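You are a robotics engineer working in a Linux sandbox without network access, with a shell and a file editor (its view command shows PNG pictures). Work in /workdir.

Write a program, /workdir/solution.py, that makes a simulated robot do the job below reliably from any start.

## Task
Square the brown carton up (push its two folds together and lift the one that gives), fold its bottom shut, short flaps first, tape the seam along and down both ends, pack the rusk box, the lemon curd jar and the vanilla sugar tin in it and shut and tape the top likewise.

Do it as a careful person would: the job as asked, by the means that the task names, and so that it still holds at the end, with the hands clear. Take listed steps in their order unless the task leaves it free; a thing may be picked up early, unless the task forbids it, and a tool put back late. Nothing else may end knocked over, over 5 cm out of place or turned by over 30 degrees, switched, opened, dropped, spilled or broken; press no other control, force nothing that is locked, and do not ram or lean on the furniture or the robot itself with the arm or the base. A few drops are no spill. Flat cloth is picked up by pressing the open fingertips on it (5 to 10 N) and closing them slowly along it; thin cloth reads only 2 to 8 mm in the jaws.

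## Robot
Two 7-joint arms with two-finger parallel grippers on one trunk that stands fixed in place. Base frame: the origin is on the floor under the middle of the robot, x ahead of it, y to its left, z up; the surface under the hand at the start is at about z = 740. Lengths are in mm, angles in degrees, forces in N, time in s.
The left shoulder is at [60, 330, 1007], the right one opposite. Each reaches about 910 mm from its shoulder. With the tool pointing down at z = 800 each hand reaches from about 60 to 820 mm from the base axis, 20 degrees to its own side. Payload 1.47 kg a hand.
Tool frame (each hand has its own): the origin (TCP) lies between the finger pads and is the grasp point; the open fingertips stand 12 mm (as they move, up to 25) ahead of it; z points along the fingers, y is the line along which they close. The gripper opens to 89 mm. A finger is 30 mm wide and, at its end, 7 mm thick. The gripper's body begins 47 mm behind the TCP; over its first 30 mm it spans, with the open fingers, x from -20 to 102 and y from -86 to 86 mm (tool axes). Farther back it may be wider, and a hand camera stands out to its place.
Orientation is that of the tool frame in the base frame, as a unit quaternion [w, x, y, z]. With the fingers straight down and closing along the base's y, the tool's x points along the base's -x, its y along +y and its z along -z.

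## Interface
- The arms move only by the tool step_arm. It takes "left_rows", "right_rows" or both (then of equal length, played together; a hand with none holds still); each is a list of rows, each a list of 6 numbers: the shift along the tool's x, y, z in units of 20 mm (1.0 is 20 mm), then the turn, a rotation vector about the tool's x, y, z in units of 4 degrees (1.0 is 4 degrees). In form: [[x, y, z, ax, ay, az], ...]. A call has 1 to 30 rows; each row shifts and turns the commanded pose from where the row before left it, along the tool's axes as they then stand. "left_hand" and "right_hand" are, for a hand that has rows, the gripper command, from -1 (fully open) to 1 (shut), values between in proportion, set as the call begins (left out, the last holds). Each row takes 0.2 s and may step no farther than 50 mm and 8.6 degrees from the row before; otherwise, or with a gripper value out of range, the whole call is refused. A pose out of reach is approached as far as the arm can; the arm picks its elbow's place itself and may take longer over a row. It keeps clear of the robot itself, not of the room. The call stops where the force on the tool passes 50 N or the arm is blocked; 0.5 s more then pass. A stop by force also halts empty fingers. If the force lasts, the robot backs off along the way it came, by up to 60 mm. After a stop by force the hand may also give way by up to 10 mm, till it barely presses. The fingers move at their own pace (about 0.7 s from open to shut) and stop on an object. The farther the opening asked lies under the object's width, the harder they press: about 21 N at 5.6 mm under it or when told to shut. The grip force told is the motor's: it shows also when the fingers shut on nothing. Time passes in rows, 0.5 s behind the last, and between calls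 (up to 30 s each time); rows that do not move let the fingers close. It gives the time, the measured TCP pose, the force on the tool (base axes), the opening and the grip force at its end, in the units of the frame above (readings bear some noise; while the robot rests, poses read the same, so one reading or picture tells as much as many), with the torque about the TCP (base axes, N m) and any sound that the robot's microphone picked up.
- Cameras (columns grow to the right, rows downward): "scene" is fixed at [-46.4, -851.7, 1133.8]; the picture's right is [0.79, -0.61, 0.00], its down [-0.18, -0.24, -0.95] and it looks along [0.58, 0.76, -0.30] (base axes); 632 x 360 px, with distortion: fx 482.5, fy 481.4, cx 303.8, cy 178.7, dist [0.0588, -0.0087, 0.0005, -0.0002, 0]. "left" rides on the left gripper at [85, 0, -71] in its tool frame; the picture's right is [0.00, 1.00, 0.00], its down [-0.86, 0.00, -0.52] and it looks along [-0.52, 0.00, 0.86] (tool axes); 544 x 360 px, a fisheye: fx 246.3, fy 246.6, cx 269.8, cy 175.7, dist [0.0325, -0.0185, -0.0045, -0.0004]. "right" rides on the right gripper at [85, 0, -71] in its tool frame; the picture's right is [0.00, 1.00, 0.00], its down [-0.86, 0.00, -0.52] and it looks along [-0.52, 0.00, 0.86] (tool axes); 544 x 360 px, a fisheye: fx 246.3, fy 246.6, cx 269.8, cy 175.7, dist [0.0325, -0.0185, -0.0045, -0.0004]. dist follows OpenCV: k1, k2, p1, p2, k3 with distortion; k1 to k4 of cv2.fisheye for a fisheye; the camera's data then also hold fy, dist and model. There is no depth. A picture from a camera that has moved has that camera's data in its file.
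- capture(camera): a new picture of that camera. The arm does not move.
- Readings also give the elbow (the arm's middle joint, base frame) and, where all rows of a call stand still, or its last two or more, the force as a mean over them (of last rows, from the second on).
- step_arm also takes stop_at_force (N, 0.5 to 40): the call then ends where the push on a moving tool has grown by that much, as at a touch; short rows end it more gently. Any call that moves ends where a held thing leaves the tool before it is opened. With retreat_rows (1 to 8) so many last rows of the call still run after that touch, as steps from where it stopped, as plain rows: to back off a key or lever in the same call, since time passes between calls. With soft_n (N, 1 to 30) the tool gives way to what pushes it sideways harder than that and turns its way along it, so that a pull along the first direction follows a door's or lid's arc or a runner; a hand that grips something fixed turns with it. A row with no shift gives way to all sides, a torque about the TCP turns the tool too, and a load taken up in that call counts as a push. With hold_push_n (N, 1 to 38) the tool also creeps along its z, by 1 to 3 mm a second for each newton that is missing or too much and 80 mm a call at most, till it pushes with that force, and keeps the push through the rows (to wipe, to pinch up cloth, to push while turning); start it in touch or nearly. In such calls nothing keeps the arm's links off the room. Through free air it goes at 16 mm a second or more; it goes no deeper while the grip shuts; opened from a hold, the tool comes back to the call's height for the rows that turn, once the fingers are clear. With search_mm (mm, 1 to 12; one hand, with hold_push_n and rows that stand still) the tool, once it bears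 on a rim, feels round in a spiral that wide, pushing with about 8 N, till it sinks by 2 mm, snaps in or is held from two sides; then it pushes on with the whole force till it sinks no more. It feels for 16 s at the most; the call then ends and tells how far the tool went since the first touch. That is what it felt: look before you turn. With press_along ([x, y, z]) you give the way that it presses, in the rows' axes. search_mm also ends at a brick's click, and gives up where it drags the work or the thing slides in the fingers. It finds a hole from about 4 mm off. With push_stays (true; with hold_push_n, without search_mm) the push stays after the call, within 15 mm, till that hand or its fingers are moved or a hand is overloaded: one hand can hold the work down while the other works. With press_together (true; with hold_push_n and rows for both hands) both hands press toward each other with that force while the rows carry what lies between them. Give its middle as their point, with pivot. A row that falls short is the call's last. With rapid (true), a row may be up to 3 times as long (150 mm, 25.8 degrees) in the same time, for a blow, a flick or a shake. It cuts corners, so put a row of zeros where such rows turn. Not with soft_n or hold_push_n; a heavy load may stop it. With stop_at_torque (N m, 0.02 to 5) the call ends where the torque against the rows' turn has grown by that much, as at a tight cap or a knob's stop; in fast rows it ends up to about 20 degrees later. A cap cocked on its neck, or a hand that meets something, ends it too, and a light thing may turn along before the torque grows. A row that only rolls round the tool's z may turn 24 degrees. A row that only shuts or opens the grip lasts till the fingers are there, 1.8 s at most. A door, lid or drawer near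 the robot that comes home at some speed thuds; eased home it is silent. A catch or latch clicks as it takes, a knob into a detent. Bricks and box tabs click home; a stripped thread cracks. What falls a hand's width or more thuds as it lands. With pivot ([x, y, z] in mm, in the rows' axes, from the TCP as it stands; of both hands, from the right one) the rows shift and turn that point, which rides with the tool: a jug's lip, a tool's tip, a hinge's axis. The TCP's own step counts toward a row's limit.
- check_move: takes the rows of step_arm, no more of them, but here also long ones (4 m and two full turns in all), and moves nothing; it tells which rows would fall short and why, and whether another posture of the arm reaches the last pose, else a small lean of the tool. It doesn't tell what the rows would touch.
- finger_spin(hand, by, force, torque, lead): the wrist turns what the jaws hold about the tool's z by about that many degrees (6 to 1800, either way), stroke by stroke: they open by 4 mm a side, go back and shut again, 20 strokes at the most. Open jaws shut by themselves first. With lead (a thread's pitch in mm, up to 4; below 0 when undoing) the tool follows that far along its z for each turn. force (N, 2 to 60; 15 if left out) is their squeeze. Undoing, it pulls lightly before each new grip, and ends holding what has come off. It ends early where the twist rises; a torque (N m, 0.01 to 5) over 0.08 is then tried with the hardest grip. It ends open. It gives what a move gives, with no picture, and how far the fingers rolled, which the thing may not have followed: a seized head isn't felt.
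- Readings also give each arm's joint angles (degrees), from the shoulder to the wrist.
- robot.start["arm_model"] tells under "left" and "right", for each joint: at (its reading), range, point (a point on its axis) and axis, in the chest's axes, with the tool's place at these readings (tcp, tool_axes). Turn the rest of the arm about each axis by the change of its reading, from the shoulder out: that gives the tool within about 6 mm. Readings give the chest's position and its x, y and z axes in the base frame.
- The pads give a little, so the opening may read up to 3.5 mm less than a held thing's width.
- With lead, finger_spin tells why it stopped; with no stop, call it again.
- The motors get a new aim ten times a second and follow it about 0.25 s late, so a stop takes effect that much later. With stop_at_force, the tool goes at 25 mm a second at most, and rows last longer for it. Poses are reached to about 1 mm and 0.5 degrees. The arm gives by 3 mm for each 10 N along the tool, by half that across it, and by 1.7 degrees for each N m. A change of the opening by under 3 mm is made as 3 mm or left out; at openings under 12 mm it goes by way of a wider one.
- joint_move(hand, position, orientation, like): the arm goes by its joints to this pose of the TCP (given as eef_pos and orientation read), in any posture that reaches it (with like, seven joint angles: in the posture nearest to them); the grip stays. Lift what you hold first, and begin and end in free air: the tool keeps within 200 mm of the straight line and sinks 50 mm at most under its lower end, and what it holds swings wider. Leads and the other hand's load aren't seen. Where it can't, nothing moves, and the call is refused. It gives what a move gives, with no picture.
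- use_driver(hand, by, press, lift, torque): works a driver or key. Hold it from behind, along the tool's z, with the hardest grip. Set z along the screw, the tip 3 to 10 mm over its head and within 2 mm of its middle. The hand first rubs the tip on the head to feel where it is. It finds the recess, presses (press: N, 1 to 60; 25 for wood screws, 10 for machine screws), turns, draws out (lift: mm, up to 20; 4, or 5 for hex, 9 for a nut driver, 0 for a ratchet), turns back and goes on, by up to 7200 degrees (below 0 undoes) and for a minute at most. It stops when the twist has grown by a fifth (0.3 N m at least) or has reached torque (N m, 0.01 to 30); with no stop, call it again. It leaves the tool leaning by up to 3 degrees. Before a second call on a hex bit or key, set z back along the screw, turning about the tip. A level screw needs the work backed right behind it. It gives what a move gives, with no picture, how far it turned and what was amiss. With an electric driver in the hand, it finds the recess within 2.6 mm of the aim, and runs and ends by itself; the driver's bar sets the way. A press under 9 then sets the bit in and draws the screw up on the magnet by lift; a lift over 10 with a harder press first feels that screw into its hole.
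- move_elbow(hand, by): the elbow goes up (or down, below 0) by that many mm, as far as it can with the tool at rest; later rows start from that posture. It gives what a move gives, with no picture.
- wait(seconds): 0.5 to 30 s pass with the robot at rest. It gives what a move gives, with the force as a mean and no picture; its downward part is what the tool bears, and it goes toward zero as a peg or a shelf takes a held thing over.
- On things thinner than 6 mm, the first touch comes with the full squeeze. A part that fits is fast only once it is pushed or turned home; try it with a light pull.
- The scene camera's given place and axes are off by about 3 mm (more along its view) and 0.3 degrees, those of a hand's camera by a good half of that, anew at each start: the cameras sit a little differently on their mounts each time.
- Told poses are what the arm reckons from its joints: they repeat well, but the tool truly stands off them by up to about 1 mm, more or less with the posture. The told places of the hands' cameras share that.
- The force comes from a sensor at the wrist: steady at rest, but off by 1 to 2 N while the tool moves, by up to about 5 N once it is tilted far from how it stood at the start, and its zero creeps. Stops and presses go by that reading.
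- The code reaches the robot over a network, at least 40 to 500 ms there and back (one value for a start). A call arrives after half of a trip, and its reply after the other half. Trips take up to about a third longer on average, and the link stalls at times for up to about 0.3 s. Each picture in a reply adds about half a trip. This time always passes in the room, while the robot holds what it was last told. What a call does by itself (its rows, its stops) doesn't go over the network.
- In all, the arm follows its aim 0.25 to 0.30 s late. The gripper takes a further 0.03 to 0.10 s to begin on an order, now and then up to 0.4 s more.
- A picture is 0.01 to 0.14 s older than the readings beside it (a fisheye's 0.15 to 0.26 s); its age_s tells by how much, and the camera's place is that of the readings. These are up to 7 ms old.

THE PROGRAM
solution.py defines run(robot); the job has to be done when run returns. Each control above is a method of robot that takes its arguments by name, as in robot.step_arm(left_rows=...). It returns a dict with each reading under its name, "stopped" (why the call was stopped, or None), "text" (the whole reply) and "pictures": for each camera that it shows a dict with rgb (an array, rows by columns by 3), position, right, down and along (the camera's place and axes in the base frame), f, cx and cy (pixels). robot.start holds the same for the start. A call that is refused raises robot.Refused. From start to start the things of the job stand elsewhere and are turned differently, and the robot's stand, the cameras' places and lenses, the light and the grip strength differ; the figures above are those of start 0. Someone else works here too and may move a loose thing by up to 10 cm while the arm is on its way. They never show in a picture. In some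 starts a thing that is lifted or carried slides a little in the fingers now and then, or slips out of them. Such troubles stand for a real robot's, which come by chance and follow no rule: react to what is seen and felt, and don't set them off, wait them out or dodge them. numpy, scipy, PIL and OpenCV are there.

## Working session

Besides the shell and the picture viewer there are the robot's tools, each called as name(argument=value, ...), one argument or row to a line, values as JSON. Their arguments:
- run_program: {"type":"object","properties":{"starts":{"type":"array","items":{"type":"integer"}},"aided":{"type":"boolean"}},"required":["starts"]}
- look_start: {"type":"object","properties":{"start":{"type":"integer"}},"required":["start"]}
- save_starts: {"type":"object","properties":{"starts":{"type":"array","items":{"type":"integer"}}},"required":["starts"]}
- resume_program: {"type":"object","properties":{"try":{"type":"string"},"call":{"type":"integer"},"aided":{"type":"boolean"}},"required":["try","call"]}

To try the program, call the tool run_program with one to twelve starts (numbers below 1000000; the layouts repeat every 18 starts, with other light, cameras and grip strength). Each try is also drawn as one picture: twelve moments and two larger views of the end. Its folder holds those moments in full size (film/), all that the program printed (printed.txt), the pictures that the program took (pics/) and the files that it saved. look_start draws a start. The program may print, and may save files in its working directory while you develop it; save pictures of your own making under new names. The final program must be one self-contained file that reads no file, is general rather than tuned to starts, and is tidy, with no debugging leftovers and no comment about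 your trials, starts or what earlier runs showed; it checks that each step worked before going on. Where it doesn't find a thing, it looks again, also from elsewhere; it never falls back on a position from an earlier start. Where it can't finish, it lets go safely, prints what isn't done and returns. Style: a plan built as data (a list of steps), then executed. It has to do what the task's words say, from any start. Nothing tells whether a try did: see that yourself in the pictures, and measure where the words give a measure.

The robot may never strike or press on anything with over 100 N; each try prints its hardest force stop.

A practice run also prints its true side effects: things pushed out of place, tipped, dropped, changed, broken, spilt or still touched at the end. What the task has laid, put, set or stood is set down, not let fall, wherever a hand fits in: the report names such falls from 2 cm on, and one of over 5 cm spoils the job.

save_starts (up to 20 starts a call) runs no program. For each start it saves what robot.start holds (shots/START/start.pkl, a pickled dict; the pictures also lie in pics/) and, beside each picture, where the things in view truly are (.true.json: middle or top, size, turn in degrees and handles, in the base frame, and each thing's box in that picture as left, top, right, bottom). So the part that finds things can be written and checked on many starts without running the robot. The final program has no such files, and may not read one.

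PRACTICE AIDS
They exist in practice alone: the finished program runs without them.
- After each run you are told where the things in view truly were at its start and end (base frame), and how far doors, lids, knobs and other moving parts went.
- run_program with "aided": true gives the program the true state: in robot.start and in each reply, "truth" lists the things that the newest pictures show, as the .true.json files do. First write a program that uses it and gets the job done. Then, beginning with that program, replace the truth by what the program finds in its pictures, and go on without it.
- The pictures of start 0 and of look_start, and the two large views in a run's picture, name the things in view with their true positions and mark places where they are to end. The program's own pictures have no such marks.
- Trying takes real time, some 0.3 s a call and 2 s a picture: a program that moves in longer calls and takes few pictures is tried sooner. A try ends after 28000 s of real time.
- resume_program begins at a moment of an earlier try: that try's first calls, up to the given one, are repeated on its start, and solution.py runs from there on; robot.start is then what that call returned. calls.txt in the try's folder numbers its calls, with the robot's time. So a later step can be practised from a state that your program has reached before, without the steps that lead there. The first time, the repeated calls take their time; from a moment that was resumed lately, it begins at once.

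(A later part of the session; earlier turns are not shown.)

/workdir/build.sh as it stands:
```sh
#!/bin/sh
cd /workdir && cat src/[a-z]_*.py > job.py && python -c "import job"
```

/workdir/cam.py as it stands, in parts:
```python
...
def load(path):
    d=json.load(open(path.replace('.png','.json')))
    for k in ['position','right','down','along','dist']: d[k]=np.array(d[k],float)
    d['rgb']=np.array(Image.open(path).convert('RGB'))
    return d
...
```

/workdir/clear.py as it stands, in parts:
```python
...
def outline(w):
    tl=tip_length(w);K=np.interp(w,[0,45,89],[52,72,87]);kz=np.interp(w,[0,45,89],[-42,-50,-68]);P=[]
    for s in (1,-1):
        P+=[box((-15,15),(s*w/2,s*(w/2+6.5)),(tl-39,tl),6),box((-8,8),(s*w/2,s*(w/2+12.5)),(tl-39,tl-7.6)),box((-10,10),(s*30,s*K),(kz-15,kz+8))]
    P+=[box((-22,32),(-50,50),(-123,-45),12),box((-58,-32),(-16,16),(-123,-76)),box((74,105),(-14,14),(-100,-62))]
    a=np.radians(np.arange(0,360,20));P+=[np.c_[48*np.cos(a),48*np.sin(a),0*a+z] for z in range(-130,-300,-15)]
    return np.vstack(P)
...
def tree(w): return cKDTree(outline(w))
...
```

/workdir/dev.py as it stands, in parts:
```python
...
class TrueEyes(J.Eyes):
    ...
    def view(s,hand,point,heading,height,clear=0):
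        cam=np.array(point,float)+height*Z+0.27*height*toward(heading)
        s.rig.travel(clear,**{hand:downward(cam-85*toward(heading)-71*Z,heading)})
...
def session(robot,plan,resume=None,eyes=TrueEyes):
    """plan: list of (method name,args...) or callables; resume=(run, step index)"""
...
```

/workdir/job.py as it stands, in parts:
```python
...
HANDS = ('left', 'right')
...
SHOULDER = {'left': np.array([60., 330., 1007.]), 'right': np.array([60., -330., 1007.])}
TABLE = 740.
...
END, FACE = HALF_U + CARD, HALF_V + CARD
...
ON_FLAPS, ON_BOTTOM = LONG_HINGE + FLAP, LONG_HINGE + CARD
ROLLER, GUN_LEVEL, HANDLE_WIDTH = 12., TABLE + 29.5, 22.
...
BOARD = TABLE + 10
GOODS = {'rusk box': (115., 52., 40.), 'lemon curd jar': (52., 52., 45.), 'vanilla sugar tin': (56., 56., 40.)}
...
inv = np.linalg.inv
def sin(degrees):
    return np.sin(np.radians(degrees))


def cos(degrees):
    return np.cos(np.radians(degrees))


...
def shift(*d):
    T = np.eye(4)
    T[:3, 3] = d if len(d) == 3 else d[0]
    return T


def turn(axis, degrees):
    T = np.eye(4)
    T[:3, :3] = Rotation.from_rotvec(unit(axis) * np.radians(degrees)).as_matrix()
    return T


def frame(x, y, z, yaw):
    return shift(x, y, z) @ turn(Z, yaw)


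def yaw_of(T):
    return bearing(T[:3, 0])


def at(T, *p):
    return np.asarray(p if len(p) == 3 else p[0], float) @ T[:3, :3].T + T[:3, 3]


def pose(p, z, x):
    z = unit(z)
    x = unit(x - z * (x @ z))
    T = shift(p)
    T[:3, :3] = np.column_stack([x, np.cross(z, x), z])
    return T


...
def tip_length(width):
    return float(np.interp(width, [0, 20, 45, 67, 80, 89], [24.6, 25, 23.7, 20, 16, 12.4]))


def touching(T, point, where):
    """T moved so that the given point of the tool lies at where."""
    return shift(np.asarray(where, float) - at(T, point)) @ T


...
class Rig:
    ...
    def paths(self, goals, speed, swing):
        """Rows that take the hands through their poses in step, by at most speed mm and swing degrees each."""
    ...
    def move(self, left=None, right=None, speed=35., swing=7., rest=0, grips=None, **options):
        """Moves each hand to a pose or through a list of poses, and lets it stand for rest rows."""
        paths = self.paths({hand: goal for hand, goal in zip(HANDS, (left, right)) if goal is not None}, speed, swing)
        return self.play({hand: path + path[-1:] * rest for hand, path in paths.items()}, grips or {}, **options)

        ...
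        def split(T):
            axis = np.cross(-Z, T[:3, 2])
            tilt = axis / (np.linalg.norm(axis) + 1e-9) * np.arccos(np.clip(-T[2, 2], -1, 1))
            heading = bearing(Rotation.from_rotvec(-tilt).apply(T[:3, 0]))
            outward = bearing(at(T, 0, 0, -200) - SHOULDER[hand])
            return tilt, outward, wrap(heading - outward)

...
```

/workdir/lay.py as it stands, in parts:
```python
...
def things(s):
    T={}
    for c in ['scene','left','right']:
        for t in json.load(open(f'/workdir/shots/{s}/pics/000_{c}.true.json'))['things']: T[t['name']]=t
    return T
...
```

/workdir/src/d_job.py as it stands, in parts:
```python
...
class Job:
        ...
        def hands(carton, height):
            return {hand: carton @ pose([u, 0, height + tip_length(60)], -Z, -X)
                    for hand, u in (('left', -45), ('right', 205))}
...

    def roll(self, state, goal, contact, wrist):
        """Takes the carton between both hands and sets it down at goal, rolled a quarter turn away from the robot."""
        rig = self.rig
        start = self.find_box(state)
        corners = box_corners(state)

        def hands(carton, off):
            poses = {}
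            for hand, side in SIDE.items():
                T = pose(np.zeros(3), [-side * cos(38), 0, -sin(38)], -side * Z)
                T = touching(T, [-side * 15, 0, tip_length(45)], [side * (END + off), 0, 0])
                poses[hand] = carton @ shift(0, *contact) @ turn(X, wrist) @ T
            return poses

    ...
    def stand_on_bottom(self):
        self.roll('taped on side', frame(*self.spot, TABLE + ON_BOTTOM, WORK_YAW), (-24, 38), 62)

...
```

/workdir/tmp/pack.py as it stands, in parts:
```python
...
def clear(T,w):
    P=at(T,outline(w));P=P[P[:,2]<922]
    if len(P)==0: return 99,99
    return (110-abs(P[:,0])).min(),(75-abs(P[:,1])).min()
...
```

```bash
cd /workdir; python - <<'E'
s=open('src/d_job.py').read()
s=s.replace('''    def roll(self, state, goal, contact, wrist):''','''    def roll(self, state, goal, contact, wrist, steep=38.):''')
s=s.replace('''                T = pose(np.zeros(3), [-side * cos(38), 0, -sin(38)], -side * Z)
                T = touching(T, [-side * 15, 0, tip_length(45)], [side * (END + off), 0, 0])
''','''                slope = steep if hand == 'left' else 38
                T = pose(np.zeros(3), [-side * cos(slope), 0, -sin(slope)], -Z)
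                T = touching(T, [-15, 0, tip_length(45)], [side * (END + off), 0, 0])
''')
s=s.replace("(-24, 38), 62)","(-24, 38), 62, 55)")
open('src/d_job.py','w').write(s)
E
./build.sh
cat > dry.py <<'E'
"""kinematic dry run of the plan on the 18 layouts: clearances and reach (dev only)"""
import sys,pickle,traceback
sys.path.insert(0,'/workdir')
import numpy as np,job as J,clear,lay,kin,dev
from job import *
def boxdist(P,T,half):
    Q=abs(at(inv(T),P))-half
    return (np.linalg.norm(np.maximum(Q,0),axis=1)+np.minimum(Q.max(1),0)).min()
class Fake:
    class Refused(Exception): pass
    def __init__(s,n):
        s.start=pickle.load(open(f'/workdir/shots/{n}/start.pkl','rb'));s.T=lay.things(n);s.tag=''
        c=s.T['brown carton']['centre']
        s.T.setdefault('red tape gun',dict(centre=[460,c[1]-380,770],yaw=5))
        s.T.setdefault('carton leaflet',dict(centre=[c[0]+300,c[1]+200,873],yaw=-90))
class DryEyes(dev.TrueEyes):
    def flat_carton(s,prior=None):
        if prior is None: c=s.rig.robot.T['brown carton'];return frame(*c['centre'][:2],TABLE,c['yaw'])
        s.view('right',at(prior,75,0,0),0,330,900);return prior
    def gun(s,prior=None):
        if prior is None:
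            s.view('right',[450,-550,TABLE],0,350,1000);c=s.rig.robot.T['red tape gun'];return frame(*c['centre'][:2],GUN_LEVEL,c['yaw'])@shift(141.5,-50.5,0)
        s.view('right',at(prior,-150,45,0),yaw_of(prior),220,s.rig.aim['right'][2,3]);return prior
    def good(s,name,prior=None,hand=None):
        c=s.rig.robot.T[name];return frame(*c['centre'][:2],BOARD,c['yaw'])
    def box(s,prior,state):
        s.view('right',at(prior,10,0,60),yaw_of(prior)+90,260,prior[2,3]+175);return prior
def dry(n,plan,eyes=DryEyes,only=None):
    R=Fake(n);job=J.Job(R);rig=job.rig;job.eyes=eyes(rig);rig.reading=dict(R.start)
    arms={h:kin.Arm(R.start,h) for h in HANDS};q={h:arms[h].q0.copy() for h in HANDS};W={h:89 for h in HANDS}
    rig.tool=lambda h:rig.aim[h];rig.joints=lambda h:q[h];rig.width=lambda h:W[h];rig.force=lambda h:np.zeros(3);rig.torque=lambda h:np.zeros(3)
    J.require=lambda c,m:None
    job.feel=lambda hand,place,d,o,w,f:(rig.move(**{hand:shift(o*(job.box[:3,:3]@d))@place}),o)[1]
    worst={};st=dict(step='',rows=0,travel=False);tr=rig.travel
    def travel(*a,**k):
        st['travel']=True
        try: return tr(*a,**k)
        finally: st['travel']=False
    rig.travel=travel
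    def note(kind,val,limit):
        if val<limit:
            f=[x for x in traceback.extract_stack() if x.filename.endswith('job.py') and x.name not in('move','travel','play','grip')]
            key=(st['step'],kind,f[-1].name+':'+str(f[-1].lineno) if f else '');worst[key]=min(worst.get(key,1e9),val)
    L=R.T['carton leaflet'];LT=frame(*L['centre'][:2],740,L['yaw'])@shift(0,-96,0)@turn(X,-27)@shift(0,0,148)
    def play(paths,grips,**o):
        cnt=len(next(iter(paths.values())));st['rows']+=cnt+3*(1+cnt//30);W.update(grips)
        for k in [*range(1,cnt,2),cnt-1]:
            T={h:paths[h][k] if h in paths else rig.aim[h] for h in HANDS}
            note('hands',clear.hands(T['left'],W['left'],T['right'],W['right']),12)
            for h in paths:
                P=at(T[h],clear.outline(int(W[h]/5)*5))
                if h=='right' and job.in_hand is not None:
                    G=at(T['right']@inv(job.in_hand),clear.GUN);P=np.vstack([P,G])
                    note('gun-left',clear.tree(int(W['left']/5)*5).query(at(inv(T['left']),G))[0].min(),12)
                q[h],(d,a)=arms[h].ik(T[h],q[h],it=25,lift=.15)
                note(h+' ik',-max(d,a),-2);note(h+' reach',700-np.linalg.norm(at(T[h],0,0,-270)-SHOULDER[h]),0)
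                note(h+' j7',155-abs(q[h][6]),0);note(h+' j4',158-q[h][3],0)
                note(h+' table',P[:,2].min()-740,-.5);note(h+' leaflet',boxdist(P,LT,[210,3,150]),20)
                for name,G in job.goods.items():
                    if name not in st['step']: note(h+' '+name,boxdist(P,G@shift(0,0,21),np.array(GOODS[name])/2*[.9,.9,1]),6)
                if job.gun is not None and job.in_hand is None and 'gun' not in st['step'] and 'tape' not in st['step']:
                    note(h+' gun',clear.tree(int(W[h]/5)*5).query(at(inv(T[h])@job.gun,clear.GUN))[0].min(),15)
                if st['travel'] and job.box is not None and k<cnt-4 and k>3:
                    z=job.box[2,3]-740;half=[END,ON_FLAPS,FACE] if abs(z-FACE)<1 else [END,FACE,ON_BOTTOM if st.get('shut') else ON_FLAPS]
                    note(h+' box',boxdist(P,job.box,half),8)
        for h in paths: rig.aim[h]=paths[h][-1]
        return False
    rig.play=play
    for i,s in enumerate(plan):
        if callable(s): continue
        st['step']=f'{i} '+' '.join(map(str,s));st['shut']=s[0] in('lay_tape','leave_tape','put_gun_down','lay_on_side','return_gun','withdraw','cut')
        try: getattr(job,s[0])(*s[1:])
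        except Trouble as e: print(n,st['step'],'TROUBLE',e)
    return worst,st['rows']*.2,job
if __name__=='__main__':
    import solution
    allw={}
    for n in [int(a) for a in sys.argv[1:]] or range(18):
        w,t,job=dry(n,solution.PLAN);print(n,job.spot.round(),f'{t:.0f}s',end=' | ',flush=True)
        for k,v in w.items(): allw.setdefault(k,[]).append((round(v),n))
    print()
    for k,v in sorted(allw.items(),key=lambda x:int(x[0][0].split()[0])): print(*k,sep=' | ',end=' ');print(len(v),sorted(v)[:4])
E
cat > solution.py <<'E'
import sys; sys.path.insert(0,'/workdir')
from dev import *
TAPE=[('lay_tape',),peek,('cut',45),peek,('cut',38),peek,('cut',33),peek,('leave_tape',),peek,('put_gun_down',)]
PLAN=[('survey',),('park_gun',),('slide_flat',),('square_up',),('stand_on_top_flaps',),('fold_short_flaps','bottom up',145),('fold_long_flaps','bottom short'),*TAPE,
 ('lay_on_side',),('stand_on_bottom',),('bend_long_flaps','open',(0,-97,-40),True),*[('pack',n) for n in GOODS],('bend_long_flaps','splayed',(-47,35,-5),False),
 ('fold_short_flaps','open',122),('fold_long_flaps','top short'),*TAPE,('return_gun',),('withdraw','left','right')]
def run(robot): session(robot,PLAN[:18],('035_start0',4))
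E
time python dry.py 0 16
```

```text
0 21 pack rusk box TROUBLE the hands are in each other's way
0 22 pack lemon curd jar TROUBLE the hands are in each other's way
0 23 pack vanilla sugar tin TROUBLE the hands are in each other's way
0 [ 425. -172.] 589s | 16 22 pack lemon curd jar TROUBLE the hands are in each other's way
16 23 pack vanilla sugar tin TROUBLE the hands are in each other's way
16 24 bend_long_flaps splayed (-47, 35, -5) False TROUBLE the hands are in each other's way
16 25 fold_short_flaps open 122 TROUBLE the hands are in each other's way
16 26 fold_long_flaps top short TROUBLE the hands are in each other's way
16 27 lay_tape TROUBLE the hands are in each other's wayTraceback (most recent call last):
  File "/workdir/dry.py", line 79, in <module>
    w,t,job=dry(n,solution.PLAN);print(n,job.spot.round(),f'{t:.0f}s',end=' | ',flush=True)
            ~~~^^^^^^^^^^^^^^^^^
  File "/workdir/dry.py", line 72, in dry
    try: getattr(job,s[0])(*s[1:])
         ~~~~~~~~~~~~~~~~~^^^^^^^^
  File "/workdir/job.py", line 661, in cut
    self.rig.move(right=self.roller(self.finish, -LAST_LEG, tilt), swing=2, rest=2)
                        ~~~~~~~~~~~^^^^^^^^^^^^^^^^^^^^^^^^^^^^^^
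  File "/workdir/job.py", line 633, in roller
    return self.box @ pose([u, v, ON_BOTTOM + height], Y, -Z * cos(tilt) - X * sin(tilt)) @ self.in_hand
           ~~~~~~~~~~~~~~~~~~~~~~~~~~~~~~~~~~~~~~~~~~~~~~~~~~~~~~~~~~~~~~~~~~~~~~~~~~~~~~~^~~~~~~~~~~~~~
ValueError: matmul: Input operand 1 does not have enough dimensions (has 0, gufunc core with signature (n?,k),(k,m?)->(n?,m?) requires 1)

real	0m24.414s
user	0m24.555s
sys	0m0.056s
```

```bash
cd /workdir; sed -i "s|except Trouble as e: print(n,st\['step'\],'TROUBLE',e)|except Trouble as e: print(n,st['step'],'TROUBLE',e,[x.lineno for x in traceback.extract_tb(e.__traceback__)],[rig.aim[h][:3,3].round() for h in HANDS],[q[h].round() for h in HANDS]);break|" dry.py; python dry.py 0 16; grep -n "" job.py | sed -n '/def pack/,/self.goods\[name\] = place/p' | grep -n "travel\|withdraw"
```

```text
0 21 pack rusk box TROUBLE the hands are in each other's way [72, 695, 37, 302] [array([ 400.,  150., 1030.]), array([ 409., -180., 1042.])] [array([-144.,   18.,  173.,  125.,   -2.,   73.,   30.]), array([ -98.,  -38.,   87.,   95., -142.,  -88.,  173.])]
0 [ 425. -172.] 391s | 16 22 pack lemon curd jar TROUBLE the hands are in each other's way [72, 705, 37, 302] [array([ 400.,  150., 1030.]), array([479.,  26., 793.])] [array([   3.,   13.,   31.,   92.,  173.,  -76., -146.]), array([-131.,  -39.,  173.,   90.,   -4.,   66.,  -28.])]
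16 [ 425. -278.] 416s | 
0 survey | right j7 | survey:345 1 [(-1, 0)]
2 slide_flat | left j7 | slide_flat:442 1 [(-18, 0)]
2 slide_flat | left j7 | slide_flat:443 1 [(-16, 0)]
2 slide_flat | left j7 | slide_flat:446 1 [(-15, 0)]
2 slide_flat | right reach | slide_flat:438 1 [(-3, 16)]
2 slide_flat | left reach | slide_flat:442 1 [(-3, 16)]
2 slide_flat | left reach | slide_flat:446 1 [(-37, 16)]
2 slide_flat | left ik | slide_flat:446 1 [(-12, 16)]
2 slide_flat | left reach | slide_flat:447 1 [(-26, 16)]
4 stand_on_top_flaps | left ik | roll:535 1 [(-5, 16)]
7 lay_tape | hands | find_box:365 2 [(11, 0), (11, 16)]
7 lay_tape | hands | lay_tape:638 2 [(1, 0), (1, 16)]
7 lay_tape | right ik | pick_gun:406 2 [(-40, 16), (-19, 0)]
7 lay_tape | right reach | pick_gun:406 2 [(-72, 16), (-47, 0)]
7 lay_tape | right table | pick_gun:409 2 [(-7, 0), (-7, 16)]
7 lay_tape | right table | pick_gun:410 2 [(-7, 0), (-7, 16)]
7 lay_tape | right ik | lay_tape:641 2 [(-118, 16), (-100, 0)]
7 lay_tape | right reach | lay_tape:641 2 [(-152, 16), (-129, 0)]
7 lay_tape | right ik | lay_tape:643 2 [(-177, 16), (-89, 0)]
7 lay_tape | right ik | lay_tape:647 2 [(-248, 16), (-115, 0)]
7 lay_tape | right ik | lay_tape:648 2 [(-1077, 16), (-1074, 0)]
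7 lay_tape | right ik | lay_tape:650 2 [(-549, 0), (-91, 16)]
7 lay_tape | right ik | lay_tape:652 2 [(-403, 0), (-372, 16)]
7 lay_tape | right j7 | lay_tape:652 1 [(-18, 0)]
7 lay_tape | gun-left | lay_tape:652 2 [(12, 0), (12, 16)]
7 lay_tape | right ik | lay_tape:654 2 [(-377, 16), (-227, 0)]
7 lay_tape | right ik | lay_tape:656 2 [(-374, 16), (-217, 0)]
7 lay_tape | right ik | lay_tape:657 2 [(-372, 16), (-210, 0)]
7 lay_tape | right j7 | lay_tape:648 1 [(-18, 16)]
9 cut 45 | right ik | cut:661 2 [(-347, 16), (-164, 0)]
11 cut 38 | right ik | cut:661 2 [(-325, 16), (-148, 0)]
13 cut 33 | right ik | cut:661 2 [(-312, 16), (-135, 0)]
15 leave_tape | right ik | leave_tape:666 2 [(-350, 16), (-275, 0)]
15 leave_tape | right j7 | leave_tape:666 1 [(-15, 0)]
17 put_gun_down | right ik | put_gun_down:418 2 [(-515, 0), (-383, 16)]
17 put_gun_down | right reach | put_gun_down:418 2 [(-152, 16), (-116, 0)]
17 put_gun_down | right j7 | put_gun_down:418 1 [(-18, 0)]
17 put_gun_down | right ik | put_gun_down:419 2 [(-742, 0), (-20, 16)]
17 put_gun_down | right j7 | put_gun_down:419 1 [(-18, 0)]
17 put_gun_down | right table | put_gun_down:419 2 [(-8, 0), (-8, 16)]
17 put_gun_down | right ik | put_gun_down:420 2 [(-753, 0), (-20, 16)]
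17 put_gun_down | right j7 | put_gun_down:420 1 [(-18, 0)]
17 put_gun_down | right table | put_gun_down:420 2 [(-8, 0), (-8, 16)]
17 put_gun_down | right ik | put_gun_down:421 2 [(-640, 0), (-15, 16)]
17 put_gun_down | right j7 | put_gun_down:421 1 [(-18, 0)]
18 lay_on_side | right ik | find_box:365 2 [(-571, 0), (-9, 16)]
18 lay_on_side | right j7 | find_box:365 1 [(-18, 0)]
18 lay_on_side | right ik | roll:531 1 [(-482, 0)]
18 lay_on_side | right j7 | roll:531 1 [(-18, 0)]
18 lay_on_side | right ik | roll:532 1 [(-343, 0)]
18 lay_on_side | right j7 | roll:532 1 [(-18, 0)]
18 lay_on_side | right ik | roll:535 1 [(-334, 0)]
18 lay_on_side | right j7 | roll:535 1 [(-18, 0)]
18 lay_on_side | right ik | roll:542 2 [(-348, 0), (-31, 16)]
18 lay_on_side | right j7 | roll:542 1 [(-18, 0)]
18 lay_on_side | right ik | roll:545 2 [(-257, 0), (-30, 16)]
18 lay_on_side | right j7 | roll:545 1 [(-18, 0)]
18 lay_on_side | right ik | roll:546 2 [(-255, 0), (-108, 16)]
18 lay_on_side | right j7 | roll:546 1 [(-18, 0)]
19 stand_on_bottom | right ik | find_box:365 2 [(-267, 0), (-130, 16)]
19 stand_on_bottom | right j7 | find_box:365 1 [(-18, 0)]
19 stand_on_bottom | right j7 | roll:531 1 [(-18, 0)]
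19 stand_on_bottom | right ik | roll:531 2 [(-97, 0), (-15, 16)]
19 stand_on_bottom | left ik | roll:531 2 [(-43, 16), (-9, 0)]
19 stand_on_bottom | left ik | roll:532 1 [(-6, 0)]
19 stand_on_bottom | right ik | roll:532 2 [(-82, 0), (-7, 16)]
19 stand_on_bottom | left ik | roll:535 1 [(-4, 0)]
19 stand_on_bottom | right ik | roll:535 2 [(-71, 0), (-4, 16)]
19 stand_on_bottom | right ik | roll:542 1 [(-101, 0)]
19 stand_on_bottom | right j7 | roll:542 1 [(-18, 0)]
19 stand_on_bottom | right ik | roll:545 1 [(-97, 0)]
19 stand_on_bottom | right j7 | roll:545 1 [(-18, 0)]
19 stand_on_bottom | right ik | roll:546 2 [(-114, 0), (-13, 16)]
19 stand_on_bottom | right j7 | roll:546 1 [(-18, 0)]
19 stand_on_bottom | left ik | roll:542 1 [(-63, 16)]
19 stand_on_bottom | left ik | roll:545 1 [(-62, 16)]
19 stand_on_bottom | left ik | roll:546 1 [(-54, 16)]
19 stand_on_bottom | left rusk box | roll:546 1 [(1, 16)]
20 bend_long_flaps open (0, -97, -40) True | right ik | find_box:365 2 [(-221, 0), (-9, 16)]
20 bend_long_flaps open (0, -97, -40) True | right j7 | find_box:365 1 [(-18, 0)]
20 bend_long_flaps open (0, -97, -40) True | right j7 | bend_long_flaps:625 1 [(-18, 0)]
20 bend_long_flaps open (0, -97, -40) True | right ik | bend_long_flaps:625 1 [(-181, 0)]
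20 bend_long_flaps open (0, -97, -40) True | hands | bend_long_flaps:625 2 [(1, 0), (1, 16)]
20 bend_long_flaps open (0, -97, -40) True | right ik | bend_long_flaps:626 1 [(-168, 0)]
20 bend_long_flaps open (0, -97, -40) True | right j7 | bend_long_flaps:626 1 [(-18, 0)]
20 bend_long_flaps open (0, -97, -40) True | right ik | bend_long_flaps:627 1 [(-127, 0)]
20 bend_long_flaps open (0, -97, -40) True | right j7 | bend_long_flaps:627 1 [(-18, 0)]
20 bend_long_flaps open (0, -97, -40) True | left ik | find_box:364 1 [(-16, 16)]
20 bend_long_flaps open (0, -97, -40) True | left rusk box | find_box:364 1 [(-3, 16)]
20 bend_long_flaps open (0, -97, -40) True | left ik | bend_long_flaps:625 1 [(-79, 16)]
20 bend_long_flaps open (0, -97, -40) True | left j7 | bend_long_flaps:625 1 [(-18, 16)]
20 bend_long_flaps open (0, -97, -40) True | left reach | bend_long_flaps:625 1 [(-2, 16)]
20 bend_long_flaps open (0, -97, -40) True | left ik | bend_long_flaps:626 1 [(-75, 16)]
20 bend_long_flaps open (0, -97, -40) True | left j7 | bend_long_flaps:626 1 [(-18, 16)]
20 bend_long_flaps open (0, -97, -40) True | left ik | bend_long_flaps:627 1 [(-57, 16)]
20 bend_long_flaps open (0, -97, -40) True | left j7 | bend_long_flaps:627 1 [(-18, 16)]
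21 pack rusk box | right ik | find_box:365 1 [(-147, 0)]
21 pack rusk box | right j7 | find_box:365 1 [(-18, 0)]
21 pack rusk box | left ik | find_box:364 1 [(-65, 16)]
21 pack rusk box | left j7 | find_box:364 1 [(-18, 16)]
21 pack rusk box | left ik | withdraw:357 1 [(-42, 16)]
21 pack rusk box | left j7 | withdraw:357 1 [(-18, 16)]
21 pack rusk box | right j4 | pack:706 1 [(-1, 16)]
21 pack rusk box | right j4 | pack:707 1 [(-1, 16)]
21 pack rusk box | right j4 | pack:708 1 [(-1, 16)]
21 pack rusk box | right j4 | pack:709 1 [(-1, 16)]
22 pack lemon curd jar | hands | pack:695 1 [(2, 16)]
22 pack lemon curd jar | hands | pack:701 1 [(1, 16)]
22 pack lemon curd jar | hands | pack:702 1 [(4, 16)]
23:693:        self.withdraw('right' if hand == 'left' else 'left')
25:695:            rig.travel(clear, **{hand: raised(T @ grip, 75)}, grips={hand: width + 20})
31:701:        rig.travel(clear, **{hand: raised(T @ grip, 35)})
35:705:        rig.travel(F[2, 3] + ON_FLAPS + 65, **{hand: raised(place @ grip, 150)}, speed=25)
```

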